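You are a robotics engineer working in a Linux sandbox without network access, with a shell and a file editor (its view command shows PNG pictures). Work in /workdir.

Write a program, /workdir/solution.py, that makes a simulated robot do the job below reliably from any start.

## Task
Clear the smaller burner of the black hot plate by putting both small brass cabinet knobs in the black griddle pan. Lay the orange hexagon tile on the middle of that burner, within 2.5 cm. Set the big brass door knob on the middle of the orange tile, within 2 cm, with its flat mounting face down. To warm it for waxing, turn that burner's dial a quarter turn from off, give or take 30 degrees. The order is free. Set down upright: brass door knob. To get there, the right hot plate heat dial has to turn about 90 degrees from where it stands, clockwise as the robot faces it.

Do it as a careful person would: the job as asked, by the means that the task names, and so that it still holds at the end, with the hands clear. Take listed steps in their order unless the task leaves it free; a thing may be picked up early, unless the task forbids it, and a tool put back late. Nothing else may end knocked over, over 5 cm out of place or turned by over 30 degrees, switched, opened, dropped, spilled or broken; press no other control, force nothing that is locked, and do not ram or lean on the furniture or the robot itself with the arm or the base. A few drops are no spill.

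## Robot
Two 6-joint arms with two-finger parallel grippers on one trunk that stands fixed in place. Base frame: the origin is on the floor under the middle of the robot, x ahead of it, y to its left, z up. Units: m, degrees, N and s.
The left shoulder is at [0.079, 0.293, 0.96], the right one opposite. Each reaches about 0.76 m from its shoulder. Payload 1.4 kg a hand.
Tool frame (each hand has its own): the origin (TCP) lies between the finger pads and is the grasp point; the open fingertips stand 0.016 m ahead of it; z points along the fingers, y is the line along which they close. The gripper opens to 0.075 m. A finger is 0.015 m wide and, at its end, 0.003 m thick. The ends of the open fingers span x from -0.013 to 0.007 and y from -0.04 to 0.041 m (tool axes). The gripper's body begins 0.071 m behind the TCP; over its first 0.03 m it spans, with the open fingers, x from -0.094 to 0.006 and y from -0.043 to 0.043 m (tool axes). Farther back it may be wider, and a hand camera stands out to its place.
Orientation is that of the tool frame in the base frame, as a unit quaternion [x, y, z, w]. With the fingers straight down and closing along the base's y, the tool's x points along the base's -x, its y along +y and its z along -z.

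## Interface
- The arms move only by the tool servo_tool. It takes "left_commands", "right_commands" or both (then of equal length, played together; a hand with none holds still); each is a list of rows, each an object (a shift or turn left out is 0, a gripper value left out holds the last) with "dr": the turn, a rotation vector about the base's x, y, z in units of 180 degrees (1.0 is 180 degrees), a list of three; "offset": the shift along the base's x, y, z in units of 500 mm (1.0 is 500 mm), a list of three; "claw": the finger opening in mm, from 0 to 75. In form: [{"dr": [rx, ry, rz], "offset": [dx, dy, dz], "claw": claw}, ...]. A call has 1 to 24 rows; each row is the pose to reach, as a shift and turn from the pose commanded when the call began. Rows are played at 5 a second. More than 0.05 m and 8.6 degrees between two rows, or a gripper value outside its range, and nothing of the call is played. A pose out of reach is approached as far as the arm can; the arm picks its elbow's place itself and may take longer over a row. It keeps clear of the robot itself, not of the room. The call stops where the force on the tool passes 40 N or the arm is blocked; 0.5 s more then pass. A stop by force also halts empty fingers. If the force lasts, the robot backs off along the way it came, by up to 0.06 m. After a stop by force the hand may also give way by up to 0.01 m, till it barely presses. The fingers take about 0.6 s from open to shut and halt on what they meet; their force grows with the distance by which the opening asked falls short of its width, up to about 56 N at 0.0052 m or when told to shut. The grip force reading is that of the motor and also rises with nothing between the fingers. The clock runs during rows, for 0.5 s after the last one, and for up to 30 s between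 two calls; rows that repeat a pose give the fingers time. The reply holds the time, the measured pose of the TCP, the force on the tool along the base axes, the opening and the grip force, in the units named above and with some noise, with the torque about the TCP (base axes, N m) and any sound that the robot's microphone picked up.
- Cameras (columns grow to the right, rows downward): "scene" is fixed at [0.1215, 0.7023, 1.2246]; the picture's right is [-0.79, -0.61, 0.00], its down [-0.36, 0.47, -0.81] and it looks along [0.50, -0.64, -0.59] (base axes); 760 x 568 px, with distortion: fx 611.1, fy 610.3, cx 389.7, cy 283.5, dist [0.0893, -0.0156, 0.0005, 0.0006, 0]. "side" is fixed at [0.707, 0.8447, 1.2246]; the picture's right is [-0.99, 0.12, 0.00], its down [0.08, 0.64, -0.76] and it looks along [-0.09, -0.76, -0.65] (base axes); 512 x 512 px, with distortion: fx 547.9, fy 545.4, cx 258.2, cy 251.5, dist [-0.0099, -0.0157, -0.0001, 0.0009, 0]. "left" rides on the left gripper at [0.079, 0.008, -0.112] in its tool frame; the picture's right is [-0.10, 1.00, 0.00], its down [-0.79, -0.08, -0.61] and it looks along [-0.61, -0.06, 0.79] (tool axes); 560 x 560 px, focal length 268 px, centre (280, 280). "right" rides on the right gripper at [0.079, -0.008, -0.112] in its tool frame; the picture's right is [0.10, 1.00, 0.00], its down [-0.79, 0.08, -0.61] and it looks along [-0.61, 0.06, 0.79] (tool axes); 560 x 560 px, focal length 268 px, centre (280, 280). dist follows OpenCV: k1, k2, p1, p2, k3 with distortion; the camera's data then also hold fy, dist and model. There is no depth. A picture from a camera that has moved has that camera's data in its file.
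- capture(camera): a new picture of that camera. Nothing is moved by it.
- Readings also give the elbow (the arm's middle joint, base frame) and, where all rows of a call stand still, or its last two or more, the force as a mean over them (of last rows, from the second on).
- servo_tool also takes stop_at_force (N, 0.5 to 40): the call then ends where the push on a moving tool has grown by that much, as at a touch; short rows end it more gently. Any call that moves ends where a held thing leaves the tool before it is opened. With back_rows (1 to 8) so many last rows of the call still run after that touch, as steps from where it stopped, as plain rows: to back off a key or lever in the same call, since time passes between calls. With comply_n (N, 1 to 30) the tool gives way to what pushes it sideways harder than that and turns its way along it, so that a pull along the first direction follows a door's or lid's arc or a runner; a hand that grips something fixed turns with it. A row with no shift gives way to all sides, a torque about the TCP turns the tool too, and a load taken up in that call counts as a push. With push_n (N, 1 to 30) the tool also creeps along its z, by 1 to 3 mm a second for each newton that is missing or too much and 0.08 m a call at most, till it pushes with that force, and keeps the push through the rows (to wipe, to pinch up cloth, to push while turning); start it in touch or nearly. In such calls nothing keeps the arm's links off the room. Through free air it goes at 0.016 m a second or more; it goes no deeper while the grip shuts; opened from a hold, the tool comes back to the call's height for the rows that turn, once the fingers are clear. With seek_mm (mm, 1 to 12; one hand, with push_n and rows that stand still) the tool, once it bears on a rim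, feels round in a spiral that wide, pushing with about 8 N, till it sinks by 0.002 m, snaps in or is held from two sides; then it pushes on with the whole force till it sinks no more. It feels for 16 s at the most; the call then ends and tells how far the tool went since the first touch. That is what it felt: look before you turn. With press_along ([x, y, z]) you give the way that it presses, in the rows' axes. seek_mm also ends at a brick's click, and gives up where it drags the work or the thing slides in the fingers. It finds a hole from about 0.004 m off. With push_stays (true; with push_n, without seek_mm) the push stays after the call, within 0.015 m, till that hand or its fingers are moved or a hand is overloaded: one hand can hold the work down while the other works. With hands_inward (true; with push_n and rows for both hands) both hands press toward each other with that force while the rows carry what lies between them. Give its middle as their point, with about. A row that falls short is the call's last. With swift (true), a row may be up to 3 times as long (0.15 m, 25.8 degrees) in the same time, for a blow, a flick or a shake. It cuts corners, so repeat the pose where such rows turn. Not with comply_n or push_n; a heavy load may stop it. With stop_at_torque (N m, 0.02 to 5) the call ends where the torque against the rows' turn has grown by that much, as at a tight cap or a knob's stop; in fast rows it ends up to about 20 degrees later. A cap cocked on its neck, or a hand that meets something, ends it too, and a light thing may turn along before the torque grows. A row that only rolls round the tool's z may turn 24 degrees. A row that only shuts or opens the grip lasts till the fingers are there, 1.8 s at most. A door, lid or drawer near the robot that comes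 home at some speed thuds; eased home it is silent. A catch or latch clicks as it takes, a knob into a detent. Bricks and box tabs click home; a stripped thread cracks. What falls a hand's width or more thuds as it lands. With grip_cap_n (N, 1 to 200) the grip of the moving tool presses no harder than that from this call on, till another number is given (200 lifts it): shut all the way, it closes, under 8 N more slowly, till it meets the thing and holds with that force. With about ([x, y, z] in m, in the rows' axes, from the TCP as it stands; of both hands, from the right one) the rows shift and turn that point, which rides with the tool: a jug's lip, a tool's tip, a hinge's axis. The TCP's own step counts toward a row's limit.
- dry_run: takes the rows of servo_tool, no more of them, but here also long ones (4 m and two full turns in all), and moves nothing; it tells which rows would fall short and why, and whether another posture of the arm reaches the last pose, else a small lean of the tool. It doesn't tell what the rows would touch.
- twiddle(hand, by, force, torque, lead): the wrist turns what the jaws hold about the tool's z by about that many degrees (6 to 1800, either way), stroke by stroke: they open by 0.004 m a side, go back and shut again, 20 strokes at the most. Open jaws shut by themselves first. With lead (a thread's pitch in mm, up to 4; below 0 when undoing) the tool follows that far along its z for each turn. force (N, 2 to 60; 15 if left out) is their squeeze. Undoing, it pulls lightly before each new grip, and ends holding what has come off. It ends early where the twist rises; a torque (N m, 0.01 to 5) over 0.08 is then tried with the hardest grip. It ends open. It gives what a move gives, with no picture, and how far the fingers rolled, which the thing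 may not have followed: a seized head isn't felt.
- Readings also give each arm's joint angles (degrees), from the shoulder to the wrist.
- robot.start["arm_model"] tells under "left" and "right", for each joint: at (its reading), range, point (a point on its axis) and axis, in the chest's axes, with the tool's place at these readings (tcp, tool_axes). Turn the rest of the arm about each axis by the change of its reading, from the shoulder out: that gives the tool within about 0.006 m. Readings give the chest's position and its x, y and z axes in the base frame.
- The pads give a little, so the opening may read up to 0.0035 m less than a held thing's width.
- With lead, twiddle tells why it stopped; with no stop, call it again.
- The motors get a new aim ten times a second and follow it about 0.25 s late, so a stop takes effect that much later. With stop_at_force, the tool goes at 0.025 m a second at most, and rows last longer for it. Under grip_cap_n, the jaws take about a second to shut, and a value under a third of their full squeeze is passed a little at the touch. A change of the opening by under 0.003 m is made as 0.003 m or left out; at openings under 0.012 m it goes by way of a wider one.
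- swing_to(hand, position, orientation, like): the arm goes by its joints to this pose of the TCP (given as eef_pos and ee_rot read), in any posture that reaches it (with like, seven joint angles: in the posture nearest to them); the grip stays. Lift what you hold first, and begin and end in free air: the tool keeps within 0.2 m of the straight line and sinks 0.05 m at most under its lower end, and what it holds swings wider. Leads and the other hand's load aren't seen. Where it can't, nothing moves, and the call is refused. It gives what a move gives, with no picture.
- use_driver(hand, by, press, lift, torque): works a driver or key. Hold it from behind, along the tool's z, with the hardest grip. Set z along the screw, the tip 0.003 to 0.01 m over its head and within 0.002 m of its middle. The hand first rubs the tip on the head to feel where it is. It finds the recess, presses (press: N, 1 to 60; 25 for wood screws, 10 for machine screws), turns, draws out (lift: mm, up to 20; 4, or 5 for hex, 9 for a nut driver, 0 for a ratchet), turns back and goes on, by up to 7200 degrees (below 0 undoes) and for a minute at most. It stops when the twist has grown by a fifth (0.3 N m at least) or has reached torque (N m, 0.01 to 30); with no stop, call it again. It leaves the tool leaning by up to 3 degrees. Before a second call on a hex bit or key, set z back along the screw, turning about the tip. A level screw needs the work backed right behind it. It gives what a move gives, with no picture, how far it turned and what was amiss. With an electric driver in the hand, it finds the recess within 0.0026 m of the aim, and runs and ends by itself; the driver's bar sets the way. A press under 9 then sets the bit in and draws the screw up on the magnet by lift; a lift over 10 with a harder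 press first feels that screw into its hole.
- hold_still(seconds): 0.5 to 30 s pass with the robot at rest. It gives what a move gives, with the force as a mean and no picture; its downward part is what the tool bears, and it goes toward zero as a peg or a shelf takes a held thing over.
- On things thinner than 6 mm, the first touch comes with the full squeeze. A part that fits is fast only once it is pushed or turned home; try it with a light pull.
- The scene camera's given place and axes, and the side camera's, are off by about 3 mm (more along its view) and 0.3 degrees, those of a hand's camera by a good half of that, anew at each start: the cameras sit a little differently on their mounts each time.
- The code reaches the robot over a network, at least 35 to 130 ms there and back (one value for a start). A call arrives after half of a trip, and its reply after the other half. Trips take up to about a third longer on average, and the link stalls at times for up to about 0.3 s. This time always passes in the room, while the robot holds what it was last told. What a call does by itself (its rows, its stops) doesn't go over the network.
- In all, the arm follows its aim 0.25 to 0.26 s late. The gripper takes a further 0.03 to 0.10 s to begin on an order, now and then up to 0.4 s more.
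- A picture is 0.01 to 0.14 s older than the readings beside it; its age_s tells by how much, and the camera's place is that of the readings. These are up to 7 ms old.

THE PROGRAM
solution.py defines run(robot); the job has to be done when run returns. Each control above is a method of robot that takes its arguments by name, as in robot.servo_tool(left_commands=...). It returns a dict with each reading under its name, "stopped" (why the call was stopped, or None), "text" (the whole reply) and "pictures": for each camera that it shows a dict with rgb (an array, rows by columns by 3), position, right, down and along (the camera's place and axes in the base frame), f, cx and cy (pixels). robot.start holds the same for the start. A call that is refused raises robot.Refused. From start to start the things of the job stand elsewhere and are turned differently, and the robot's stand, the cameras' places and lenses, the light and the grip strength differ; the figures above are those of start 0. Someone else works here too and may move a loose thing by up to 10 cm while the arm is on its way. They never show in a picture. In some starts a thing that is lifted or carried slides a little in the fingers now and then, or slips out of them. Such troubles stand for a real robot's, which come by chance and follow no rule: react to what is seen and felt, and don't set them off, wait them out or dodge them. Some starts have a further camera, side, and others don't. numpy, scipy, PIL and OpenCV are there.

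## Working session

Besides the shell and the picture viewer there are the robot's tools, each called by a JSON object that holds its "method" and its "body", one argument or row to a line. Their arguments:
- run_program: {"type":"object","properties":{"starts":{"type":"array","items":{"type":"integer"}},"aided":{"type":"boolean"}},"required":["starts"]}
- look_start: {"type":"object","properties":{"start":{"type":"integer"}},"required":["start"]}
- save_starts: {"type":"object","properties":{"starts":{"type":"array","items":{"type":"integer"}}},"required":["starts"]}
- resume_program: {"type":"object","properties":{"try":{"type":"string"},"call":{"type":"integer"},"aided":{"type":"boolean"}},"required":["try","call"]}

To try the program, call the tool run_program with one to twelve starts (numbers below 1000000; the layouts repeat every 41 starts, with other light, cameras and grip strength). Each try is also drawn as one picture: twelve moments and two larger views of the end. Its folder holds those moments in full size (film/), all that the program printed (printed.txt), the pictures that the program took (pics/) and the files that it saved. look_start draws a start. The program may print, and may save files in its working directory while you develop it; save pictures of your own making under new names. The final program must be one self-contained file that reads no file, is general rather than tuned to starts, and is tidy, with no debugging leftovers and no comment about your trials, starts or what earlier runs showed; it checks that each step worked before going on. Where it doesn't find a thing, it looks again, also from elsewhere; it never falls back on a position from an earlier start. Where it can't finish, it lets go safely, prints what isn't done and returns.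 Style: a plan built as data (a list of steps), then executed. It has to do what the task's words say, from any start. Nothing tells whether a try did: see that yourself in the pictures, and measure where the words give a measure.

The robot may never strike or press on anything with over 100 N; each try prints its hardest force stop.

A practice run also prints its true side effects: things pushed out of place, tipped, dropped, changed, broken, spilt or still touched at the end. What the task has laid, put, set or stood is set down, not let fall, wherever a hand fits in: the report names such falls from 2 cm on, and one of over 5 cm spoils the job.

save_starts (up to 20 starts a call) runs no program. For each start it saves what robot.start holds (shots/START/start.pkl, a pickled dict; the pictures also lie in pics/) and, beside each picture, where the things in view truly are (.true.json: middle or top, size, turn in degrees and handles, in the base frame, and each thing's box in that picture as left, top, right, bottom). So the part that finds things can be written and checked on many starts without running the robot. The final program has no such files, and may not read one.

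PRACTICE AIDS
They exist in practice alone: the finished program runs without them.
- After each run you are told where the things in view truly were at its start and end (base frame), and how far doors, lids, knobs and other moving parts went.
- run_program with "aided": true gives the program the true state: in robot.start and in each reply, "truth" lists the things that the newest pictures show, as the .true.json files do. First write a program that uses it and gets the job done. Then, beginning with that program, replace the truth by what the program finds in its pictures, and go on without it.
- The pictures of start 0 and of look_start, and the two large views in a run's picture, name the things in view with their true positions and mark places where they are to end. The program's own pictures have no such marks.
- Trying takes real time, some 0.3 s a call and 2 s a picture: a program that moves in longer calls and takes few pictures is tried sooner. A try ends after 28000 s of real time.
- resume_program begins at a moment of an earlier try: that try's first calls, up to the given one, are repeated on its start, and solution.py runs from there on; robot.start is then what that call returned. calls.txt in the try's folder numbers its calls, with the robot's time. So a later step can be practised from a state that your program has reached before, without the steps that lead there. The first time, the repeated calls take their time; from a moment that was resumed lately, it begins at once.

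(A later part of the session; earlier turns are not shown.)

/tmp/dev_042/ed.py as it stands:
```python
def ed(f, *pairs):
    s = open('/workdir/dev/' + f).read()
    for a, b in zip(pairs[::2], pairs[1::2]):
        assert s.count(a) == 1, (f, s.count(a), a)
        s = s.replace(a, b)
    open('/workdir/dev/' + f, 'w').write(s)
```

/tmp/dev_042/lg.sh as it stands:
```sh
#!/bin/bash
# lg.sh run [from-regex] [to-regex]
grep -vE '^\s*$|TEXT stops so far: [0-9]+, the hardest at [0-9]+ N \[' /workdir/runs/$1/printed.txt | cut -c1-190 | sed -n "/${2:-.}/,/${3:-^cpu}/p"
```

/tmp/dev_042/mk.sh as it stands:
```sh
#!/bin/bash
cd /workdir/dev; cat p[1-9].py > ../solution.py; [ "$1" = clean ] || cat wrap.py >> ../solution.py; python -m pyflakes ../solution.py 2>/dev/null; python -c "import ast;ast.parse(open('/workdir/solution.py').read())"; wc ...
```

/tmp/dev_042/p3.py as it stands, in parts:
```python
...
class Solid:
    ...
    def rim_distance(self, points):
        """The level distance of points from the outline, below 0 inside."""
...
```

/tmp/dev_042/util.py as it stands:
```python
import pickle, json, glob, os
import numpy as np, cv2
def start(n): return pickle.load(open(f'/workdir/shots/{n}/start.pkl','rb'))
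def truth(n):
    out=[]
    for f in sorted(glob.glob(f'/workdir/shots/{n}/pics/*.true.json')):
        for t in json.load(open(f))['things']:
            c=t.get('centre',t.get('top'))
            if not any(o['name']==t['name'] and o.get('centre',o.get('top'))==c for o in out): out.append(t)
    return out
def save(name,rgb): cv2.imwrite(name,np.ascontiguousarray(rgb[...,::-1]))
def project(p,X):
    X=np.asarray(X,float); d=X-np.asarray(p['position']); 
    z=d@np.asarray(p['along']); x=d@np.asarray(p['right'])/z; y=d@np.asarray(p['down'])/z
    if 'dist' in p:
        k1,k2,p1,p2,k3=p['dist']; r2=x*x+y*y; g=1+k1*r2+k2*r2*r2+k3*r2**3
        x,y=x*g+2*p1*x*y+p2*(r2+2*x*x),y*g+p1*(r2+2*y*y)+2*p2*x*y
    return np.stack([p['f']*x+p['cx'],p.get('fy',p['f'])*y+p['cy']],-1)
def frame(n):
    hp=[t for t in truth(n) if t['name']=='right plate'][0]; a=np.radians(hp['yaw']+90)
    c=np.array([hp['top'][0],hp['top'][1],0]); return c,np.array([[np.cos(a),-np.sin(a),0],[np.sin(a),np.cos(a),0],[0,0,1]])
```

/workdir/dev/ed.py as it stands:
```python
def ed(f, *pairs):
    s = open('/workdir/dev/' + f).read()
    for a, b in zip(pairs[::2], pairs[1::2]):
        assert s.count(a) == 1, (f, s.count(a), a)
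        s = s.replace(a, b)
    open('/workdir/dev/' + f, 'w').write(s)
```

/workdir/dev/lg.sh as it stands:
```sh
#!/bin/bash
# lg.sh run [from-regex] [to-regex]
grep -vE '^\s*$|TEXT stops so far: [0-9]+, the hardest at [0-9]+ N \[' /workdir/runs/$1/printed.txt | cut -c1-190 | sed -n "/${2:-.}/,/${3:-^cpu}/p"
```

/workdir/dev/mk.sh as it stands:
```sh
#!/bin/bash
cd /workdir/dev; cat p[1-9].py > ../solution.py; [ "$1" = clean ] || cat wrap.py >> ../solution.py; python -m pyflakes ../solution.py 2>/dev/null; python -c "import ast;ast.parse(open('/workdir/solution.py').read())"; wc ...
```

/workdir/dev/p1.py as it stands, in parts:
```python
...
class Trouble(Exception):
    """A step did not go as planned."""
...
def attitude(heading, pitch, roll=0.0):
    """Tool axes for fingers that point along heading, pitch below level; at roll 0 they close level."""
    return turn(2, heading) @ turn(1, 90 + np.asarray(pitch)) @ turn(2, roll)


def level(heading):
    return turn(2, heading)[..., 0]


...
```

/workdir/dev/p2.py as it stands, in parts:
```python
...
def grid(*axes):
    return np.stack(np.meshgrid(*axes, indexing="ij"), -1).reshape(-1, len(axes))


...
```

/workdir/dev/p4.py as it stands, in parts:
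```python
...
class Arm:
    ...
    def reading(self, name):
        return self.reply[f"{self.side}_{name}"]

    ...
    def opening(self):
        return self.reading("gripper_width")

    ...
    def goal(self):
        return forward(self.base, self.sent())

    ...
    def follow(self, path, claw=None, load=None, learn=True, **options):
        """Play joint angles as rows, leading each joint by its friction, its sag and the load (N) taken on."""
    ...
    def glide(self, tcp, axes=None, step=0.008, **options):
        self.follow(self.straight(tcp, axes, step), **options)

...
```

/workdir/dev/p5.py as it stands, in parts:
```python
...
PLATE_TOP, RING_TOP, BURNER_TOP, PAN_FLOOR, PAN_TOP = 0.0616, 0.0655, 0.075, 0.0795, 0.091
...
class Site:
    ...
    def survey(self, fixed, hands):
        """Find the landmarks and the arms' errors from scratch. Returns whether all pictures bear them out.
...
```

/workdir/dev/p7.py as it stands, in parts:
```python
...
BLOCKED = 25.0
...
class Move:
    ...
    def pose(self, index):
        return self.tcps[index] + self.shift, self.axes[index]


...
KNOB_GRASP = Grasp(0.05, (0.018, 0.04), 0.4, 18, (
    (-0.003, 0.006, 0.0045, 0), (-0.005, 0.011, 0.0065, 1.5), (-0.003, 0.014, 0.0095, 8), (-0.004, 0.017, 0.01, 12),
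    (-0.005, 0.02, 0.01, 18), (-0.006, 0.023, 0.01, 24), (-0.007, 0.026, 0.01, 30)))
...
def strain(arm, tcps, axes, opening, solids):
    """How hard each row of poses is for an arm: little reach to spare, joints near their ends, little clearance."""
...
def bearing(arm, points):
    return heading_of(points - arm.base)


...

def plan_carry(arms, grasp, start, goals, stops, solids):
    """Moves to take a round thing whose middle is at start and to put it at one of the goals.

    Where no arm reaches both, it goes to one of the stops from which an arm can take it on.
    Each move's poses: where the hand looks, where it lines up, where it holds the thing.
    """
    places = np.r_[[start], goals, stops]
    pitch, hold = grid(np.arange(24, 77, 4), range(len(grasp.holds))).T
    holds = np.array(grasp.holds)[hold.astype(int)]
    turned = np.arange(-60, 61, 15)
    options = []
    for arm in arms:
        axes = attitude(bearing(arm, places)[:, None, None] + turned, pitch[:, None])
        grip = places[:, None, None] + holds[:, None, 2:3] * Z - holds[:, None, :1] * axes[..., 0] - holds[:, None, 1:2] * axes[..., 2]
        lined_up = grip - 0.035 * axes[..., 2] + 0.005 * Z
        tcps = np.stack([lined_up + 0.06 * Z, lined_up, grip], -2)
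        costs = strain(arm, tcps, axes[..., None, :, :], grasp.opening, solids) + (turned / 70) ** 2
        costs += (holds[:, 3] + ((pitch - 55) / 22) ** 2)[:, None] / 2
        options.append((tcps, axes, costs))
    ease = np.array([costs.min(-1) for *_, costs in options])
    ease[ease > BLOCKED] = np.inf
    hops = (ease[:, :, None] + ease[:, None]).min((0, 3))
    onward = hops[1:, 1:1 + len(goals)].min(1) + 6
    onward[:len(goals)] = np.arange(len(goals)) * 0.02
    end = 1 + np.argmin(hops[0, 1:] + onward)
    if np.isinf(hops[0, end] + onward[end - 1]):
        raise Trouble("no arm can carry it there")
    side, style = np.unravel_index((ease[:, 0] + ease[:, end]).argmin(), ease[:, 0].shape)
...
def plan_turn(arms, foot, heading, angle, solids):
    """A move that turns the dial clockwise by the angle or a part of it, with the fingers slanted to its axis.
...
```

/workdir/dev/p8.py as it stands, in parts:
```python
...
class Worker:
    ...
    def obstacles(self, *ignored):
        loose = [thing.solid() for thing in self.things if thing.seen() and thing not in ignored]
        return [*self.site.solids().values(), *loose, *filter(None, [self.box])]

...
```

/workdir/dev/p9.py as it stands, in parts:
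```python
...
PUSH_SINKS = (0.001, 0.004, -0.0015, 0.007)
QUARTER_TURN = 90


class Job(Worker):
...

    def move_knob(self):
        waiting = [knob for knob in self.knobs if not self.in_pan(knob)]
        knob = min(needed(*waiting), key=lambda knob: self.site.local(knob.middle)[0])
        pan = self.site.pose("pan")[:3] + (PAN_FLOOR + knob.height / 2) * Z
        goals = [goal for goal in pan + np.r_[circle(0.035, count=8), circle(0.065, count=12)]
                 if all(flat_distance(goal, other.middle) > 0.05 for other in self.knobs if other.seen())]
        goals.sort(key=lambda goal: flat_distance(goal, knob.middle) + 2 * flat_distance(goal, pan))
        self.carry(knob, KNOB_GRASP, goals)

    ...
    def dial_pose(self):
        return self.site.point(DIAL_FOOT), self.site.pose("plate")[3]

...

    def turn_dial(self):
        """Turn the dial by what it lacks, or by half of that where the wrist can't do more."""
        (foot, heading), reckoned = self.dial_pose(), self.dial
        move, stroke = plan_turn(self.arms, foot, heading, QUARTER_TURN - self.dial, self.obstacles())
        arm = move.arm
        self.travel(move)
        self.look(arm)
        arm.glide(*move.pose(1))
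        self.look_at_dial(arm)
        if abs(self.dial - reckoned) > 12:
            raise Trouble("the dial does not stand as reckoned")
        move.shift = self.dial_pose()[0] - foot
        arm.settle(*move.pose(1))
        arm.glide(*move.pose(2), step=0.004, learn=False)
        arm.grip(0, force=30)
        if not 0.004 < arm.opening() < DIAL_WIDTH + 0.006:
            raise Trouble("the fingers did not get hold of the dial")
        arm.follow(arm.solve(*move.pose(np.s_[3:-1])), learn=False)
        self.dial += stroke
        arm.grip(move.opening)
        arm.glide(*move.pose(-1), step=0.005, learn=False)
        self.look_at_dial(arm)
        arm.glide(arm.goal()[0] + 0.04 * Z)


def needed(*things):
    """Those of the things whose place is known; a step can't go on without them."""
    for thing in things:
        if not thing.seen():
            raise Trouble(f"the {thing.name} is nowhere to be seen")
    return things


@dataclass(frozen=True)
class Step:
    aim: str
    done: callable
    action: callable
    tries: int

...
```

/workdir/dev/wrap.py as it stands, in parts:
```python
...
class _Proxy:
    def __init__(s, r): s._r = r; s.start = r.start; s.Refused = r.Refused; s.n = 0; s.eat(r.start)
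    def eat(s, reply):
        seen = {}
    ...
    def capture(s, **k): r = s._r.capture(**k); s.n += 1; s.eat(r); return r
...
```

```bash
cd /workdir/runs; for f in $(grep -l "held thing left" 0{2,3,4}*/printed.txt); do echo "== $f"; grep -B1 -A0 "TEXT.*held thing left" $f | cut -c1-150 | sed 's/the commanded pose.*//' ; done; ls | sed 's/_.*//' | uniq -c | tr '\n' ' '
```

```text
== 020_start12/printed.txt
   [115] took tile [-21.2   0.   36.4] w 0.0059 err [-0.2  1.7 -0.6]
      [116] TEXT stopped in row 5 (left hand): the held thing left the tool; 
== 020_start3/printed.txt
   [223] grip (0,) 0.032 err [-0.3 -2.8 -0.5] F [-1.7, 0.7, 3.5]
      [224] TEXT stopped in row 10 (left hand): the held thing left the tool; 
== 026_start1/printed.txt
   [32] took first cabinet knob [ 0.5  0.  10. ] w 0.0271 err [-0.2  0.   0.8]
      [33] TEXT stopped in row 6 (left hand): the held thing left the tool; 
== 033_start21/printed.txt
   [18] grip (np.float64(0.032), 6.5) 0.0329 err [ 0.  -0.5  0.5] F [-4.9, 2.7, 4.5]
      [19] TEXT stopped in row 4 (left hand): the held thing left the tool; 
== 035_start105/printed.txt
   [55] took first cabinet knob [-2.5 -0.   9.9] w 0.0288 err [-1.8  1.9 -1.7]
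      [56] TEXT stopped in row 6 (left hand): the held thing left the tool; 
--
   [73] took first cabinet knob [ 0.1 -0.  10. ] w 0.0292 err [-1.5  0.8 -1.8]
      [74] TEXT stopped in row 15 (left hand): the held thing left the tool; 
== 035_start107/printed.txt
   [17] grip [32.   6.5] 0.0311 err [1.  1.2 0.5] F [1.4, -1.1, 0.0]
      [18] TEXT stopped in row 4 (left hand): the held thing left the tool; 
== 036_start83/printed.txt
   [22] grip [32.   6.5] 0.0331 err [-0.5  0.2 -0.2] F [0.7, 0.8, -0.5]
      [23] TEXT stopped in row 4 (left hand): the held thing left the tool; 
== 042_start103/printed.txt
   [22] grip [32.   6.5] 0.0329 err [ 0.4 -0.2  0.4] F [-3.2, 2.0, 2.1]
      [23] TEXT stopped in row 4 (left hand): the held thing left the tool; 
== 042_start11/printed.txt
   [111] took door knob [ 7.3 -0.   9.3] w 0.0612 err [-2.1 -0.2 -1.3]
      [112] TEXT heard: thud | stopped in row 7 (right hand): the held thing left the tool; 
--
   [222] took door knob [ 6.  -0.   9.9] w 0.0606 err [-1.5 -0.3 -0.6]
      [223] TEXT stopped in row 5 (right hand): the held thing left the tool; 
== 042_start18/printed.txt
   [75] grip [32.   6.5] 0.031 err [ 0.1 -0.3 -0.9] F [-2.1, 1.6, 2.9]
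      [76] TEXT stopped in row 4 (left hand): the held thing left the tool; 
== 042_start28/printed.txt
   [23] grip [32.   6.5] 0.0329 err [ 0.9 -0.6 -0.1] F [0.1, -0.4, -1.4]
      [24] TEXT stopped in row 4 (right hand): the held thing left the tool; 
--
   [39] grip [32.   6.5] 0.0327 err [ 0.4  0.4 -0. ] F [-0.9, -0.6, -1.5]
      [40] TEXT stopped in row 4 (right hand): the held thing left the tool; 
== 042_start36/printed.txt
   [23] grip [32.   6.5] 0.0329 err [ 1.  -0.1 -0.4] F [0.8, 0.1, -0.3]
      [24] TEXT stopped in row 4 (right hand): the held thing left the tool; 
--
   [66] grip [32.   6.5] 0.0329 err [-0.3 -0.  -0.6] F [-0.3, -0.1, -1.0]
      [67] TEXT stopped in row 3 (right hand): the held thing left the tool; 
== 046_start12/printed.txt
   [22] grip [32.   6.5] 0.0329 err [-0.9 -0.5  0.3] F [2.2, -0.5, -1.7]
      [23] TEXT stopped in row 4 (left hand): the held thing left the tool; 
== 047_start26/printed.txt
   [24] took second cabinet knob [-0.9 -0.   9.7] w 0.0274 err [-0.7  0.5 -2.2]
      [25] TEXT stopped in row 9 (left hand): the held thing left the tool; 
== 047_start29/printed.txt
   [27] took first cabinet knob [-2.4 -0.   8.8] w 0.0286 err [-2.2  2.8 -4. ]
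      [28] TEXT stopped in row 13 (left hand): the held thing left the tool; 
== 047_start33/printed.txt
   [45] grip [32.   6.5] 0.0327 err [1.2 0.2 0.9] F [-0.8, 0.8, -0.4]
      [46] TEXT stopped in row 2 (left hand): the held thing left the tool; 
== 047_start35/printed.txt
   [25] grip [32.   6.5] 0.032 err [1.5 0.  2. ] F [-3.9, 2.3, 1.3]
      [26] TEXT stopped in row 4 (left hand): the held thing left the tool; 
== 047_start37/printed.txt
   [47] took first cabinet knob [-0.4 -0.   8.6] w 0.0277 err [-1.9  2.3 -4. ]
      [48] TEXT stopped in row 5 (left hand): the held thing left the tool; 
== 047_start39/printed.txt
   [100] took tile [-20.7   0.   35.1] w 0.0063 err [-0.1  0.4 -0. ]
      [101] TEXT stopped in row 5 (left hand): the held thing left the tool; 
== 047_start40/printed.txt
   [22] grip [32.   6.5] 0.033 err [1.3 0.9 0.2] F [-0.3, 0.0, 0.3]
      [23] TEXT stopped in row 4 (left hand): the held thing left the tool; 
      1 004       2 005       1 006       1 007       1 008       1 009       1 010       1 011       1 012       1 013       1 014       2 015       1 016       4 017       1 018       1 019       3 020       2 021       3 022       1 023       1 024       4 025       4 026       1 027       1 028       1 029       1 030       1 031       3 032       3 033       1 034      12 035      12 036       1 037       1 038       1 039       4 040       4 041      12 042       1 043       1 044       4 045      12 046      12 047 
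```

```bash
cd /workdir/runs; sed -n 95,106p 047_start39/calls.txt | cut -c1-250; ls 047_start39 047_start39/film; sed -n 20,30p 047_start26/calls.txt | cut -c1-200
```

```text
95 229.0 s servo_tool
96 230.0 s servo_tool
97 231.0 s servo_tool
98 233.6 s servo_tool
99 235.0 s servo_tool
100 237.4 s servo_tool
101 239.8 s servo_tool
102 242.0 s servo_tool
103 244.6 s servo_tool
104 249.4 s servo_tool
105 249.5 s capture
106 251.2 s capture
047_start39:
calls.txt
film
film.png
pics
printed.txt
solution.py
upd.pkl
v012.jpg
v016.jpg
v018.jpg
v023.jpg
v027.jpg
v029.jpg
v040.jpg
v047.jpg
v051.jpg
v053.jpg
v063.jpg
v069.jpg
v075.jpg
v084.jpg
v091.jpg
v105.jpg
v109.jpg
v114.jpg
v118.jpg
v123.jpg
v128.jpg
v133.jpg
v138.jpg
v143.jpg
v148.jpg
v153.jpg
v158.jpg

047_start39/film:
00_0s.png
01_31s.png
02_64s.png
03_92s.png
04_118s.png
05_147s.png
06_166s.png
07_213s.png
08_267s.png
09_299s.png
10_324s.png
11_341s.png
20 68.1 s servo_tool
21 69.5 s servo_tool
22 71.0 s servo_tool
23 72.4 s servo_tool
24 74.7 s servo_tool
25 78.2 s servo_tool
26 80.4 s servo_tool
27 83.1 s servo_tool
28 85.0 s servo_tool
29 85.0 s capture
30 86.7 s capture
```

```bash
cd /workdir/dev; cat t66.py; cat ld.py; ./lg.sh 046_start17 | head -120 | cut -c1-150
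```

```text
from ld import *
import pickle,re
V=pickle.load(open('vals41.pkl','rb'))
# disturbances
seen={}
for d in sorted(glob.glob('../runs/0[2-4]*')):
    n=int(d.split('start')[1]); t=open(d+'/printed.txt').read()
    if 'aim' not in t: continue
    c,R=frame(n%41); pre=t.split('grip')[0] if 'no longer' not in t.split('took')[0] else t.split('took')[0]
    K=[np.array(eval(m)) for m in re.findall(r'TRUE cabinet knob (\[.*?\])',pre)]
    L=[(k-c)@R*1e3 for k in K]; new=[l[:2].round() for l in L if min(np.hypot(l[0]+50,l[1]-15),np.hypot(l[0]-10,l[1]-35))>8]
    seen.setdefault(n,[]).append(new[0].astype(int).tolist() if new else None)
print({k:v[-1] if not any(v) else [x for x in v if x][0] for k,v in sorted(seen.items())})
def margin(arm,p):
    """how far the fingertips can get beyond the axis of a knob whose top is at p"""
    best=-1
    for over in np.arange(.06,-.04,-.001):
        turned,pitch=grid(np.arange(-30,31,7.5),np.arange(24,60,4)).T; ax=attitude(bearing(arm,p)+turned,pitch)
        tcp=p-.003*Z+over*level(bearing(arm,p)+turned)-ax@[-0.0,0,.0145]
        if np.minimum(arm.reach(tcp,ax)[1],arm.posture(tcp,ax)[1]).max()>0: return over*1e3
    return -40
for n in range(41):
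    j=Job(Fake(n)); S=j.site; S.adopt(V[n],FIRST_SPREAD,[])
    for a in j.arms: a.base,a.offset=arm_errors(a.side,V[n],np.array([0,112,10,30,0,0.]))
    c,R=frame(n)
    m=[[margin(a,S.point([*k,.1])) for a in j.arms] for k in ((.01,.035),(.045,0),(.03,-.03))]
    if max(m[1])<15: print(n,c[:2]*1e3,np.array(m).round().tolist())
import glob,os
exec(''.join(open(f'/workdir/dev/p{k}.py').read() for k in range(1,10) if os.path.exists(f'/workdir/dev/p{k}.py')))
from util import start,truth,frame,save
import time,sys
np.set_printoptions(precision=1,suppress=True,linewidth=220)
class Fake:
    def __init__(s,n,side=True):
        s.start=start(n)
        if not side: s.start['pictures'].pop('side',0)
    def capture(s,camera): return s.start
def show(site,v,k=1.0,extra=None):
    im=cv2.resize((255*(v.rgb/255.)**.6*(.6+.4*v.free[...,None])).astype(np.uint8),None,fx=k,fy=k,interpolation=cv2.INTER_CUBIC)
    P=site.tracer([v])(v,site.values[None])[0,:,:2]
    for u in P[v.sample(v.free,P)>0]: cv2.circle(im,tuple(((u+.5)*k).astype(int)),1,(0,255,0),-1)
    if extra is not None:
        for u in v.pixels(extra): cv2.circle(im,tuple(((u+.5)*k).astype(int)),1,(255,0,255),-1)
    return im[::-1,::-1] if v.camera in SIDES else im
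def mont(ims,cols,h=400,name='c1.png'):
    ims=[cv2.resize(i,(int(i.shape[1]*h/i.shape[0]),h),interpolation=cv2.INTER_AREA) for i in ims]
    rows=[np.hstack(ims[i:i+cols]) for i in range(0,len(ims),cols)]; W=max(r.shape[1] for r in rows)
    save(name,np.vstack([np.pad(r,((0,0),(0,W-r.shape[1]),(0,0))) for r in rows]))
_view=Site.view
def _v(s,camera,reply=None):
    if reply is None: return _view(s,camera)
    r=s.robot
    class C: capture=staticmethod(lambda camera:reply)
    s.robot=C; v=_view(s,camera); s.robot=r; return v
Site.view=_v
      [0] TRUE cabinet knob [0.59, 0.03, 0.527] -180.0 0
      [0] TRUE cabinet knob [0.65, 0.05, 0.527] -180.0 0
      [0] TRUE griddle pan [0.686, 0.217, 0.537] -30.0 0
      [0] TRUE hexagon floor tile [0.5, -0.22, 0.493] 180.0 0
      [0] TRUE brass door knob [0.618, -0.259, 0.472] -149.0 0
      [0] TRUE finish nail box [0.5, -0.22, 0.465] 180.0 0
      [0] TRUE hot plate [0.635, 0.14, 0.477] -90.0 0
   [4] survey True [640.4  14.4 440.6] -0.2 pan [-19.7 240. ] corner [-239.3 -416.2] [ 0.1 -0.  -0.1 -4.4  0.2 -4.4] [ 0.  -0.  -0.  -2.1  0.5  1.1]
   [5] travel left c0.1 h10 p90 i12 err [-1.1  1.3  1.3]
   [6] travel right c0.0 h21 p70 i312 err [-1.6 -1.   0.5]
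   [8] travel right c0.1 h-10 p90 i12 err [ 2.2 -0.1  0.7]
   [9] travel left c0.0 h-21 p70 i312 err [-4.5 -0.7 -2.1]
   [10] survey True [639.7  14.9 441.3] -0.2 pan [-19.7 240.1] corner [-239.4 -415.5] [ 0.1 -0.  -0.1 -4.1  0.3 -4.4] [ 0.   0.  -0.  -2.3  0.9  1.2]
   [10] observe ri le sc si tile e[0.1 0.  0.5] door e[ 0.8 -0.4  0. ] firs e[0.8 0.2 0.5] seco e[-0.1  0.3  0.5] box [ 2.1 -1. ] 1
   [13] observe le sc si tile e[-0.6 -0.5  0.6] door e[0.6 0.1 0. ] firs e[0.5 0.2 0.5] seco e[ 0.1 -0.2  0.5] box [ 2.4 -1.5] 1
Next: one cabinet knob in the pan
   [14] travel left c0.2 h-27 p40 i0 err [ 0.  -1.5 -1.5]
   [15] aim second cabinet knob e[ 0.3 -0.1  0.3] shift [1.4 1.2 1.1] off [ 0.   0.   0.3 -3.9  0.3 -4.6]
   [17] update 0.29 False [-0.   0.   0.2 -4.   0.3 -4.5]
   [17] aim second cabinet knob e[ 0.3 -0.1  0.3] shift [1.3 1.7 1.3] off [-0.   0.   0.2 -4.   0.3 -4.5]
   [18] settle [ 0.5  1.1 -0.2] sag [ 0.   0.   0.  -0.3 -0.1  0.1]
   [19] grip [36.   6.5] 0.037 err [ 0.3 -1.1  1.3] F [-0.9, -0.3, 0.2]
   [20] settle [ 0.3  0.9 -0.8] sag [ 0.   0.   0.  -0.3 -0.1  0.1]
   [21] grip [32.   6.5] 0.033 err [ 0.9 -1.2  2. ] F [-0.3, 0.0, -0.3]
   [22] grip [28.   6.5] 0.029 err [ 0.8 -1.2  2. ] F [0.2, -1.2, -0.8]
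   [23] grip [24.   6.5] 0.0279 err [ 0.9 -1.2  1.9] F [-1.5, 0.1, 1.3]
   [24] grip [ 0. 18.] 0.0277 err [ 0.8 -1.1  2. ] F [0.6, -0.8, -0.1]
   [25] took second cabinet knob [1.7 0.  9.3] w 0.0277 err [-1.2  0.4 -2.8]
   [26] travel left c0.0 h-8 p40 i0 err [1.9 0.9 3.5]
      [27] TRUE cabinet knob [0.622, 0.218, 0.561] -162.0 0
   [27] update 0.26 False [-0.1  0.   0.2 -4.   0.3 -4.5]
   [27] held [1.7 0.  9.3] -> [ 1.7  0.  10.7] turn [0. 3. 0.] before e[ 0.9  2.9 -0.4] after e[ 1.9  2.8 -1.3] w 0.0277
   [29] settle [-0.4 -0.7  0. ] sag [-0.   0.  -0.  -0.2  0.1  0.1]
   [31] grip [50.] 0.0498 err [ 0.5 -0.3  0.8] F [0.4, 0.6, 1.4]
      [34] TRUE cabinet knob [0.619, 0.219, 0.532] -162.0 0
   [36] observe le sc si tile e[-1.  -0.   0.4] door e[ 0.7 -0.4  0. ] firs e[0.2 0.7 0.5] seco e[ 0.1 -0.  -0. ] box [ 2. -1.] 3
Next: both cabinet knobs in the pan
   [37] travel left c14.1 h-23 p28 i0 err [0.2 0.6 0.8]
   [38] aim first cabinet knob e[0.3 0.7 0.4] shift [0.6 0.4 0.9] off [ 0.   0.1  0.3 -3.9  0.4 -4.6]
   [40] update 0.23 False [-0.   0.   0.3 -3.9  0.4 -4.6]
   [40] aim first cabinet knob e[0.3 0.7 0.5] shift [-0.3 -0.9  0.5] off [-0.   0.   0.3 -3.9  0.4 -4.6]
   [44] settle [ 0.5 -0.2  1.1] sag [ 0.  -0.   0.4 -0.7 -0.2  0. ]
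   [45] grip [36.   6.5] 0.0367 err [0.1 0.2 0.2] F [0.0, 0.1, -0.3]
   [45] settle [ 0.  -0.5  0.4] sag [ 0.  -0.   0.4 -0.7 -0.2  0. ]
   [46] grip [32.   6.5] 0.0328 err [0.  0.  0.3] F [-0.4, 1.0, 0.0]
   [47] grip [28.   6.5] 0.0288 err [0.  0.  0.3] F [0.0, -0.1, 0.0]
   [48] grip [24.   6.5] 0.0229 err [0.2 0.1 0.3] F [-1.3, -0.7, -1.2]
   [49] grip [20.   6.5] 0.0197 err [0.1 0.1 0.3] F [-0.7, 0.4, 0.3]
   [50] grip [16.   6.5] 0.0158 err [0.1 0.  0.3] F [-0.4, -1.2, 0.4]
Trouble: the fingers did not meet the first cabinet knob
   [51] grip [35.8] 0.0357 err [0.1 0.  0.4] F [0.2, -0.1, 0.4]
   [54] travel left c0.0 h-22 p70 i312 err [ 0.4  1.9 -3.3]
      [55] TRUE cabinet knob [0.653, 0.047, 0.527] 179.0 0
   [55] update 0.58 True [-0.2  0.   0.4 -4.4  0.3 -4.3]
   [57] observe le sc si tile e[-0.6  0.   0.4] door e[0.6 0.2 0. ] firs e[0.6 0.7 0.5] seco e[-0.1  0.  -0. ] box [ 2.4 -1. ] 2
Next: both cabinet knobs in the pan
Trouble: no arm can carry it there
   [58] grip [75.] 0.0748 err [-0.5  0.3 -3.3] F [0.7, 0.8, -0.8]
   [59] travel left c0.0 h-22 p70 i312 err [-1.   0.6 -1.5]
   [60] update 0.61 True [-0.3  0.   0.5 -4.4  0.3 -4.5]
   [62] observe le sc si tile e[-0.7  0.   0.5] door e[ 1.  -0.3  0. ] firs e[0.5 0.8 0.5] seco e[ 0.3  0.1 -0. ] box [ 2.3 -1. ] 2
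Next: both cabinet knobs in the pan
Trouble: no arm can carry it there
   [63] grip [75.] 0.0748 err [-0.8 -0.3 -1. ] F [1.6, -1.9, -0.2]
   [64] travel left c0.0 h-22 p70 i312 err [-1.  -0.5 -0.7]
   [65] update 0.61 True [-0.3 -0.   0.5 -4.3  0.3 -4.5]
   [67] observe le sc si tile e[-0.7  0.1  0.5] door e[ 1.  -0.3  0. ] firs e[0.5 0.3 0.5] seco e[-0.2  0.1 -0. ] box [ 2.3 -0.9] 2
Next: both cabinet knobs in the pan
Trouble: no arm can carry it there
   [68] grip [75.] 0.0748 err [-0.9 -0.4 -0.6] F [-0.5, 0.0, -0.7]
   [69] travel left c0.0 h-22 p70 i312 err [-1.3 -0.2 -0.7]
   [70] update 0.62 True [-0.3 -0.   0.5 -4.3  0.2 -4.6]
   [72] observe le sc si tile e[-0.2 -0.4  0.5] door e[ 1.  -0.2  0. ] firs e[0.4 0.9 0.5] seco e[ 0.2  0.1 -0. ] box [ 1.8 -0.4] 1
Next: both cabinet knobs in the pan
Trouble: no arm can carry it there
   [73] grip [75.] 0.0748 err [-1.3  0.1 -0.7] F [1.5, -0.9, -1.2]
   [74] travel left c0.0 h-22 p70 i312 err [-1.3 -0.3 -0.6]
   [75] update 0.62 True [-0.3 -0.   0.5 -4.3  0.2 -4.7]
   [77] observe le sc si tile e[-0.2 -0.4  0.5] door e[ 1.  -0.2  0. ] firs e[0.4 0.9 0.5] seco e[ 0.2  0.2 -0. ] box [ 1.8 -1.4] 0
Next: both cabinet knobs in the pan
Trouble: no arm can carry it there
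   [78] grip [75.] 0.0748 err [-1.  -0.4 -0.3] F [-0.3, -0.7, -1.6]
   [79] travel left c0.0 h-22 p70 i312 err [-0.9  0.  -0. ]
   [80] update 0.63 True [-0.3 -0.   0.5 -4.4  0.3 -4.7]
   [82] observe le sc si tile e[-0.2 -0.3  0.5] door e[ 1.  -0.1  0. ] firs e[0.9 0.5 0.5] seco e[ 0.2  0.2 -0. ] box [ 1.8 -1.3] 1
Next: both cabinet knobs in the pan
Trouble: no arm can carry it there
   [83] grip [75.] 0.0748 err [-1.1  0.   0.1] F [1.5, 0.1, -1.4]
   [84] travel left c0.0 h-22 p70 i312 err [-1.2 -0.   0.1]
   [85] update 0.62 True [-0.4  0.   0.5 -4.4  0.3 -4.7]
   [87] observe le sc si tile e[-0.2 -0.3  0.5] door e[ 1.  -0.1  0. ] firs e[0.4 0.5 0.5] seco e[ 0.1  0.2 -0. ] box [ 1.8 -1.3] 1
Next: both cabinet knobs in the pan
Trouble: no arm can carry it there
   [88] grip [75.] 0.0748 err [-1.1 -0.   0.2] F [1.9, -1.2, -0.6]
   [89] travel left c0.0 h-22 p70 i312 err [-1.2 -0.2  0.3]
   [90] update 0.61 True [-0.4 -0.   0.6 -4.4  0.2 -4.7]
   [92] observe le sc si tile e[-0.2 -0.8  0.6] door e[ 1.  -0.1  0. ] firs e[0.3 0.5 0.5] seco e[ 0.6  0.3 -0. ] box [ 2.8 -1.8] 2
   [93] travel left c0.1 h10 p90 i12 err [ 0.9 -0.9  1.1]
   [95] observe sc si tile e[-1.3  0.2  0.6] door e[ 0.5 -0.6  0. ] firs e[0.3 0.5 0.5] seco e[-0.4  0.3 -0. ] box [ 2.8 -1.8] 1
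Not done: both cabinet knobs in the pan; the tile drawn over an edge; the tile on the burner; the tile on the burner's middle; the door knob upright o
cpu 93
```

```bash
cd /workdir/runs; grep -h -B16 "dragged" 04[2-7]*/printed.txt | grep -E "travel|dragged|grip \[2" | cut -c1-100 | awk '/travel/{t=$0} /grip/{g=$0} /dragged/{print t " |" g " |" $0}' | cut -c1-230; cd ../dev; OMP_NUM_THREADS=1 python t66.py | tail -n +2
```

```text
   [58] travel left c5.5 h-28 p32 i0 err [-0.7  0.2  0.2] |   [68] grip [24.   6.5] 0.0273 err [ 2.9 -0.4  2.9] F [-2.4, 1.9, 1.9] |   [73] dragged second cabinet knob e[-19.1  10.4   0.5]
   [119] travel right c0.8 h1 p28 i0 err [ 0.3 -1.6 -0.3] |   [68] grip [24.   6.5] 0.0273 err [ 2.9 -0.4  2.9] F [-2.4, 1.9, 1.9] |   [133] dragged door knob e[-20.3  -0.4  -0. ]
   [137] travel right c0.8 h1 p28 i0 err [-0.3 -0.7  0.1] |   [68] grip [24.   6.5] 0.0273 err [ 2.9 -0.4  2.9] F [-2.4, 1.9, 1.9] |   [152] dragged door knob e[-14.  -17.3  -0. ]
   [156] travel right c0.8 h0 p28 i0 err [ 0.2 -0.2  1.9] |   [68] grip [24.   6.5] 0.0273 err [ 2.9 -0.4  2.9] F [-2.4, 1.9, 1.9] |   [171] dragged door knob e[-19.1  -5.3  -0. ]
   [175] travel right c0.8 h-1 p28 i0 err [ 2.2 -1.1  3.2] |   [68] grip [24.   6.5] 0.0273 err [ 2.9 -0.4  2.9] F [-2.4, 1.9, 1.9] |   [189] dragged door knob e[-19.6   0.1  -0. ]
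   [193] travel right c0.5 h-1 p32 i0 err [1.1 0.1 2.3] |   [68] grip [24.   6.5] 0.0273 err [ 2.9 -0.4  2.9] F [-2.4, 1.9, 1.9] |   [208] dragged door knob e[-20.2   0.4  -0. ]
   [43] travel right c5.5 h27 p32 i0 err [-2.4 -1.5 -2.2] |   [53] grip [24.   6.5] 0.0273 err [-2.4 -2.8 -5. ] F [6.6, 3.3, 0.3] |   [58] dragged second cabinet knob e[-19.2 -10.3   0.4]
   [94] travel right c0.7 h-21 p32 i0 err [-0.6  1.  -0.9] |   [53] grip [24.   6.5] 0.0273 err [-2.4 -2.8 -5. ] F [6.6, 3.3, 0.3] |   [110] dragged door knob e[-22.2  -0.4   0. ]
   [114] travel right c0.6 h24 p32 i0 err [-1.3 -1.5 -0.6] |   [53] grip [24.   6.5] 0.0273 err [-2.4 -2.8 -5. ] F [6.6, 3.3, 0.3] |   [129] dragged door knob e[-13.1 -17.2  -0. ]
   [109] travel right c0.8 h20 p28 i0 err [ 1.5 -1.2  2.5] |   [53] grip [24.   6.5] 0.0273 err [-2.4 -2.8 -5. ] F [6.6, 3.3, 0.3] |   [125] dragged door knob e[-23.   -3.    0.1]
   [129] travel right c0.8 h20 p28 i0 err [-0.4 -0.5  0.3] |   [53] grip [24.   6.5] 0.0273 err [-2.4 -2.8 -5. ] F [6.6, 3.3, 0.3] |   [145] dragged door knob e[-21.1  -8.7   0. ]
   [38] travel left c15.0 h-17 p28 i0 err [-1.3 -1.1  0.6] |   [51] grip [24.   6.5] 0.0274 err [-3.   1.4 -3.5] F [0.2, 0.0, 0.4] |   [56] dragged first cabinet knob e[-20.4   6.2   0.5]
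   [160] travel right c7.3 h10 p36 i0 err [-0.6 -0.2 -1. ] |   [51] grip [24.   6.5] 0.0274 err [-3.   1.4 -3.5] F [0.2, 0.0, 0.4] |   [175] dragged door knob e[-21.9  -3.6   0. ]
   [36] travel left c5.2 h-28 p32 i0 err [0.1 1.3 0. ] |   [46] grip [24.   6.5] 0.0273 err [0.3 0.9 0.2] F [-4.3, 1.9, 2.2] |   [51] dragged second cabinet knob e[-18.8  11.4   0.5]
   [40] travel left c5.7 h-27 p28 i0 err [0.6 0.5 0.9] |   [52] grip [24.   6.5] 0.0272 err [0.3 0.7 0. ] F [-2.1, 2.2, 1.6] |   [57] dragged second cabinet knob e[-18.5   9.2   0.5]
0 [640.  15.] [[7.0, -24.0], [-39.0, -37.0], [-39.0, -11.0]]
3 [640. 115.] [[58.0, -40.0], [15.0, -40.0], [20.0, -40.0]]
5 [640.  15.] [[20.0, -18.0], [-26.0, -32.0], [-26.0, -5.0]]
6 [640. -85.] [[-22.0, 26.0], [-40.0, 6.0], [-40.0, 29.0]]
7 [640.  15.] [[26.0, -19.0], [-20.0, -33.0], [-20.0, -6.0]]
11 [640.  15.] [[25.0, -21.0], [-21.0, -35.0], [-21.0, -8.0]]
17 [640.  15.] [[-11.0, -32.0], [-40.0, -40.0], [-40.0, -19.0]]
18 [640. -35.] [[-4.0, 4.0], [-40.0, -13.0], [-40.0, 12.0]]
19 [640.  15.] [[23.0, -33.0], [-23.0, -40.0], [-23.0, -20.0]]
20 [690.  65.] [[-9.0, -40.0], [-40.0, -40.0], [-40.0, -40.0]]
21 [640. -35.] [[5.0, 5.0], [-40.0, -12.0], [-40.0, 14.0]]
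22 [590. -35.] [[46.0, 28.0], [-2.0, 12.0], [-5.0, 37.0]]
23 [640. -85.] [[-40.0, 21.0], [-40.0, 1.0], [-40.0, 24.0]]
25 [640. 115.] [[49.0, -40.0], [6.0, -40.0], [12.0, -40.0]]
27 [640.  15.] [[25.0, -18.0], [-21.0, -32.0], [-21.0, -5.0]]
29 [590. -35.] [[49.0, 25.0], [1.0, 9.0], [-2.0, 34.0]]
31 [640. -85.] [[-29.0, 25.0], [-40.0, 5.0], [-40.0, 28.0]]
32 [640.  15.] [[28.0, -20.0], [-19.0, -33.0], [-18.0, -7.0]]
35 [640. -35.] [[5.0, -15.0], [-40.0, -32.0], [-40.0, -7.0]]
37 [590. -35.] [[27.0, 26.0], [-21.0, 9.0], [-24.0, 34.0]]
```

```bash
cd /workdir/dev; cat > e.py <<'EOF'
from ed import ed
ed('p7.py', '''def plan_carry(arms, grasp, start, goals, stops, solids):
    """Moves to take a round thing whose middle is at start and to put it at one of the goals.

    Where no arm reaches both, it goes to one of the stops from which an arm can take it on.
    Each move's poses: where the hand looks, where it lines up, where it holds the thing.
    """
    places = np.r_[[start], goals, stops]
    pitch, hold = grid(np.arange(24, 77, 4), range(len(grasp.holds))).T
    holds = np.array(grasp.holds)[hold.astype(int)]
    turned = np.arange(-60, 61, 15)
    options = []
    for arm in arms:
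        axes = attitude(bearing(arm, places)[:, None, None] + turned, pitch[:, None])
        grip = places[:, None, None] + holds[:, None, 2:3] * Z - holds[:, None, :1] * axes[..., 0] - holds[:, None, 1:2] * axes[..., 2]
        lined_up = grip - 0.035 * axes[..., 2] + 0.005 * Z
        tcps = np.stack([lined_up + 0.06 * Z, lined_up, grip], -2)
        costs = strain(arm, tcps, axes[..., None, :, :], grasp.opening, solids) + (turned / 70) ** 2
        costs += (holds[:, 3] + ((pitch - 55) / 22) ** 2)[:, None] / 2
        options.append((tcps, axes, costs))
''', '''def ways_to_hold(arm, grasp, places, solids):
    """For each place of a round thing's middle, each style of holding it and each heading: poses and their cost.

    The poses: where the hand looks, where it lines up, where it holds the thing.
    """
    pitch, hold = grid(np.arange(24, 77, 4), range(len(grasp.holds))).T
    holds, turned = np.array(grasp.holds)[hold.astype(int)], np.arange(-60, 61, 15)
    axes = attitude(bearing(arm, places)[:, None, None] + turned, pitch[:, None])
    grip = places[:, None, None] + holds[:, None, 2:3] * Z - holds[:, None, :1] * axes[..., 0] - holds[:, None, 1:2] * axes[..., 2]
    lined_up = grip - 0.035 * axes[..., 2] + 0.005 * Z
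    tcps = np.stack([lined_up + 0.06 * Z, lined_up, grip], -2)
    costs = strain(arm, tcps, axes[..., None, :, :], grasp.opening, solids) + (turned / 70) ** 2
    return tcps, axes, costs + (holds[:, 3] + ((pitch - 55) / 22) ** 2)[:, None] / 2


def plan_carry(arms, grasp, start, goals, stops, solids):
    """Moves to take a round thing whose middle is at start and to put it at one of the goals.

    Where no arm reaches both, it goes to one of the stops from which an arm can take it on.
    """
    places = np.r_[[start], goals, stops]
    options = [ways_to_hold(arm, grasp, places, solids) for arm in arms]
''')
ed('p9.py', '''        pan = self.site.pose("pan")[:3] + (PAN_FLOOR''', '''        if self.too_far(knob):
            return self.draw_plate()
        pan = self.site.pose("pan")[:3] + (PAN_FLOOR''',
'''    def move_knob(self):
''', '''    def too_far(self, knob):
        """Whether a knob on the hot plate is out of reach where it stands, but would not be a little nearer."""
        solids = self.site.solids()
        places = knob.middle - np.outer([0, PLATE_PULL], level(self.site.pose("plate")[3]))
        here, nearer = np.min([ways_to_hold(arm, KNOB_GRASP, places, [solids["counter"]])[2].min((1, 2)) for arm in self.arms], axis=0)
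        return here > BLOCKED > nearer and solids["plate"].rim_distance(knob.middle) < 0

    def move_knob(self):
''',
'''    def turn_dial(self):
        """Turn the dial by what it lacks, or by half of that where the wrist can't do more."""
        (foot, heading), reckoned = self.dial_pose(), self.dial
        move, stroke = plan_turn(self.arms, foot, heading, QUARTER_TURN - self.dial, self.obstacles())
        arm = move.arm
''', '''    def grip_dial(self, move):
        arm, foot, reckoned = move.arm, self.dial_pose()[0], self.dial
''',
'''            raise Trouble("the fingers did not get hold of the dial")
        arm.follow(''', '''            raise Trouble("the fingers did not get hold of the dial")

    def draw_plate(self):
        """Ease the hot plate a little nearer by the dial, and find everything anew."""
        move, _ = plan_turn(self.arms, *self.dial_pose(), 0, self.obstacles())
        arm, way = move.arm, -level(self.dial_pose()[1])
        self.grip_dial(move)
        start = arm.pose()[0]
        for _ in range(12):
            if (arm.pose()[0] - start) @ way < PLATE_PULL:
                arm.glide(arm.goal()[0] + 0.006 * way, step=0.002, learn=False); print('pull', (arm.pose()[0] - start) * 1e3, (arm.goal()[0] - start) * 1e3, arm.reading('contact_force'), arm.opening())
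        arm.glide(arm.pose()[0], learn=False)
        arm.grip(move.opening)
        arm.glide(arm.goal()[0] + 0.04 * way, step=0.005, learn=False)
        arm.glide(arm.goal()[0] + 0.06 * Z)
        self.survey(0)

    def turn_dial(self):
        """Turn the dial by what it lacks, or by half of that where the wrist can't do more."""
        move, stroke = plan_turn(self.arms, *self.dial_pose(), QUARTER_TURN - self.dial, self.obstacles())
        arm = move.arm
        self.grip_dial(move)
        arm.follow(''',
'''QUARTER_TURN = 90
''', '''QUARTER_TURN = 90
PLATE_PULL = 0.025
''')
EOF
python e.py; ./mk.sh; grep -n "^5[3-8] " ../runs/046_start17/calls.txt
```

```text
1934 ../solution.py
53:53 113.1 s servo_tool
54:54 115.6 s servo_tool
55:55 115.7 s capture
56:56 117.5 s capture
57:57 117.7 s capture
58:58 124.9 s servo_tool
```

{"method": "resume_program", "body": {
  "try": "046_start17",
  "call": 54,
  "aided": true
}}

```text
start 17: the program crashed; ended at 127 s after 6 calls; force stops 0; side effects: none; picture: runs/048_start17/film.png
truly, at the start (base frame, m): cabinet knob middle [0.59, 0.03, 0.527], turned -180.0 degrees; griddle pan middle [0.686, 0.217, 0.537], turned -30.0 degrees; cabinet knob middle [0.65, 0.05, 0.527], turned -180.0 degrees; hexagon floor tile middle [0.5, -0.22, 0.493], turned 180.0 degrees; right plate top [0.64, 0.015, 0.515], turned -90.0 degrees; brass door knob middle [0.618, -0.259, 0.472], turned -149.0 degrees; right hot plate heat dial middle [0.499, 0.015, 0.479], turned to 210.0 degrees (shut 210.0, open 0.0); soda cup middle [0.53, -0.475, 0.815], turned 180.0 degrees; finish nail box middle [0.5, -0.22, 0.465], turned 180.0 degrees; left hot plate heat dial middle [0.499, 0.265, 0.479], turned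 to 210.0 degrees (shut 210.0, open 0.0); hot plate middle [0.635, 0.14, 0.477], turned -90.0 degrees; takeout box middle [0.7, -0.51, 0.77], turned -90.0 degrees
truly, at the end (base frame, m): cabinet knob middle [0.619, 0.219, 0.532], turned -162.0 degrees; griddle pan middle [0.686, 0.217, 0.537], turned -30.0 degrees; cabinet knob middle [0.653, 0.047, 0.527], turned 179.0 degrees; hexagon floor tile middle [0.5, -0.22, 0.493], turned 180.0 degrees; right plate top [0.64, 0.015, 0.515], turned -90.0 degrees; brass door knob middle [0.618, -0.259, 0.472], turned -149.0 degrees; right hot plate heat dial middle [0.499, 0.015, 0.479], turned to 210.0 degrees (shut 210.0, open 0.0); soda cup middle [0.53, -0.475, 0.815], turned 180.0 degrees
truly, parts that move: right hot plate heat dial turns from 210 (shut) to 0 (open) degrees: 210 at the start, 210 to 210 on the way, 210 at the end; left hot plate heat dial turns from 210 (shut) to 0 (open) degrees: 210 at the start, 210 to 210 on the way, 210 at the end
 179.0 0
      [0] TRUE griddle pan [0.686, 0.217, 0.537] -30.0 0
      [0] TRUE hexagon floor tile [0.5, -0.22, 0.493] 180.0 0
      [0] TRUE brass door knob [0.618, -0.259, 0.472] -149.0 0
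      [0] TRUE hot plate [0.635, 0.14, 0.477] -90.0 0
      [0] TRUE finish nail box [0.5, -0.22, 0.465] 180.0 0
   [2] survey False [ 328.9 -607.   437.6] -62.1 pan [-59.9 153.6] corner [-412.2 -262.1] [-0.1 -0.1 -0.1 -9.6  5.1 -0.2] [ 0.1  0.   0.   2.3  0.6 -6.6]
   [6] survey False [ 351.7 -675.1  440.5] -53.4 pan [-101.   154.8] corner [-529.1 -454.4] [-0.1  0.   0.1  6.3 -3.6  2.6] [-0.1  0.   0.   0.  -1.1  4.1]
Traceback (most recent call last):
  File "solution.py", line 1934, in run
    _run1(robot); print(' ' * 2500)
    ~~~~~^^^^^^^
  File "solution.py", line 1931, in run
    _P = _Proxy(robot); t0 = _time.process_time(); _run(_P); print('cpu', round(_time.process_time() - t0))
                                                   ~~~~^^^^
  File "solution.py", line 1837, in run
    if any(attempt(Job.survey, job, aside) for aside in (0, 30, -30)):
       ~~~^^^^^^^^^^^^^^^^^^^^^^^^^^^^^^^^^^^^^^^^^^^^^^^^^^^^^^^^^^^
  File "solution.py", line 1837, in <genexpr>
    if any(attempt(Job.survey, job, aside) for aside in (0, 30, -30)):
           ~~~~~~~^^^^^^^^^^^^^^^^^^^^^^^^
  File "solution.py", line 1816, in attempt
    action(job, *details)
    ~~~~~~^^^^^^^^^^^^^^^
  File "solution.py", line 1392, in survey
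    self.go_to_lookout(arm, WATCHED[arm.side], aside)
    ~~~~~~~~~~~~~~~~~~^^^^^^^^^^^^^^^^^^^^^^^^^^^^^^^
  File "solution.py", line 1401, in go_to_lookout
    self.travel(moves[0] if moves else self.parking(arm))
    ~~~~~~~~~~~^^^^^^^^^^^^^^^^^^^^^^^^^^^^^^^^^^^^^^^^^^
  File "solution.py", line 1894, in g
    r = f(*a, **k); after(r, *a, **k); return r
  File "solution.py", line 1457, in travel
    self.park(self.working)
    ~~~~~~~~~^^^^^^^^^^^^^^
  File "solution.py", line 1469, in park
    self.travel(self.parking(arm))
                ~~~~~~~~~~~~^^^^^
  File "solution.py", line 1466, in parking
    return plan_park(arm, watched, eyes, self.obstacles())
  File "solution.py", line 1141, in plan_park
    sights = np.concatenate([np.linspace(eye, points, 40) for eye in eyes], axis=1)
ValueError: need at least one array to concatenate
```

```bash
cd /workdir/dev; cat > e.py <<'EOF'
from ed import ed
ed('wrap.py', '''s.n = 0; s.eat(r.start)
''', '''s.n = 0; s.eat(r.start); s.mend()
    def mend(s):
        if 'scene' in s.start.get('pictures', {}) and 'left' in s.start['pictures']: return
        P = {}
        for c in ('side', 'scene'):
            with suppress(s.Refused): s.start = dict(s.capture(camera=c)); P[c] = s.start['pictures'][c]
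        s.start['pictures'] = dict(reversed(P.items()))
''')
EOF
python e.py; ./mk.sh
```

```text
1940 ../solution.py
```

{"method": "resume_program", "body": {
  "try": "046_start17",
  "call": 54,
  "aided": true
}}

```text
start 17: the program crashed; ended at 116 s after 2 calls; force stops 0; side effects: none; picture: runs/049_start17/film.png
truly, at the start (base frame, m): cabinet knob middle [0.59, 0.03, 0.527], turned -180.0 degrees; griddle pan middle [0.686, 0.217, 0.537], turned -30.0 degrees; cabinet knob middle [0.65, 0.05, 0.527], turned -180.0 degrees; hexagon floor tile middle [0.5, -0.22, 0.493], turned 180.0 degrees; right plate top [0.64, 0.015, 0.515], turned -90.0 degrees; brass door knob middle [0.618, -0.259, 0.472], turned -149.0 degrees; right hot plate heat dial middle [0.499, 0.015, 0.479], turned to 210.0 degrees (shut 210.0, open 0.0); soda cup middle [0.53, -0.475, 0.815], turned 180.0 degrees; finish nail box middle [0.5, -0.22, 0.465], turned 180.0 degrees; left hot plate heat dial middle [0.499, 0.265, 0.479], turned to 210.0 degrees (shut 210.0, open 0.0); hot plate middle [0.635, 0.14, 0.477], turned -90.0 degrees; takeout box middle [0.7, -0.51, 0.77], turned -90.0 degrees
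truly, at the end (base frame, m): cabinet knob middle [0.619, 0.219, 0.532], turned -162.0 degrees; griddle pan middle [0.686, 0.217, 0.537], turned -30.0 degrees; cabinet knob middle [0.653, 0.047, 0.527], turned 179.0 degrees; hexagon floor tile middle [0.5, -0.22, 0.493], turned 180.0 degrees; right plate top [0.64, 0.015, 0.515], turned -90.0 degrees; brass door knob middle [0.618, -0.259, 0.472], turned -149.0 degrees; right hot plate heat dial middle [0.499, 0.015, 0.479], turned to 210.0 degrees (shut 210.0, open 0.0); left hot plate heat dial middle [0.499, 0.265, 0.479], turned to 210.0 degrees (shut 210.0, open 0.0); hot plate middle [0.635, 0.14, 0.477], turned -90.0 degrees; soda cup middle [0.53, -0.475, 0.815], turned 180.0 degrees; finish nail box middle [0.5, -0.22, 0.465], turned 180.0 degrees; plate middle [0.535, 0.52, 0.451], turned 180.0 degrees
truly, parts that move: right hot plate heat dial turns from 210 (shut) to 0 (open) degrees: 210 at the start, 210 to 210 on the way, 210 at the end; left hot plate heat dial turns from 210 (shut) to 0 (open) degrees: 210 at the start, 210 to 210 on the way, 210 at the end
      [0] TRUE cabinet knob [0.619, 0.219, 0.532] -162.0 0
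      [0] TRUE cabinet knob [0.653, 0.047, 0.527] 179.0 0
      [0] TRUE griddle pan [0.686, 0.217, 0.537] -30.0 0
      [0] TRUE hexagon floor tile [0.5, -0.22, 0.493] 180.0 0
      [0] TRUE brass door knob [0.618, -0.259, 0.472] -149.0 0
      [0] TRUE hot plate [0.635, 0.14, 0.477] -90.0 0
      [0] TRUE finish nail box [0.5, -0.22, 0.465] 180.0 0
Traceback (most recent call last):
  File "solution.py", line 1940, in run
    _run1(robot); print(' ' * 2500)
    ~~~~~^^^^^^^
  File "solution.py", line 1937, in run
    _P = _Proxy(robot); t0 = _time.process_time(); _run(_P); print('cpu', round(_time.process_time() - t0))
                                                   ~~~~^^^^
  File "solution.py", line 1835, in run
    job = Job(robot)
  File "solution.py", line 1571, in __init__
    super().__init__(robot)
    ~~~~~~~~~~~~~~~~^^^^^^^
  File "solution.py", line 1352, in __init__
    self.arms = [Arm(robot, side) for side in SIDES]
                 ~~~^^^^^^^^^^^^^
  File "solution.py", line 431, in __init__
    self.aim = self.read_pose()
               ~~~~~~~~~~~~~~^^
  File "solution.py", line 438, in read_pose
    return np.array(self.reading("eef_pos")), Rotation.from_quat(self.reading("ee_rot")).as_matrix()
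                    ~~~~~~~~~~~~^^^^^^^^^^^
  File "solution.py", line 435, in reading
    return self.reply[f"{self.side}_{name}"]
           ~~~~~~~~~~^^^^^^^^^^^^^^^^^^^^^^^
KeyError: 'left_eef_pos'
```

```bash
cd /workdir/dev; cat > e.py <<'EOF'
from ed import ed
ed('wrap.py', '''s.start = dict(s.capture(camera=c)); P[c] = s.start['pictures'][c]
        s.start['pictures'] = dict(reversed(P.items()))''', '''P[c] = s.capture(camera=c)['pictures'][c]
        s.start = dict(s.start, pictures=dict(reversed(P.items())))''')
EOF
python e.py; ./mk.sh
```

```text
1940 ../solution.py
```

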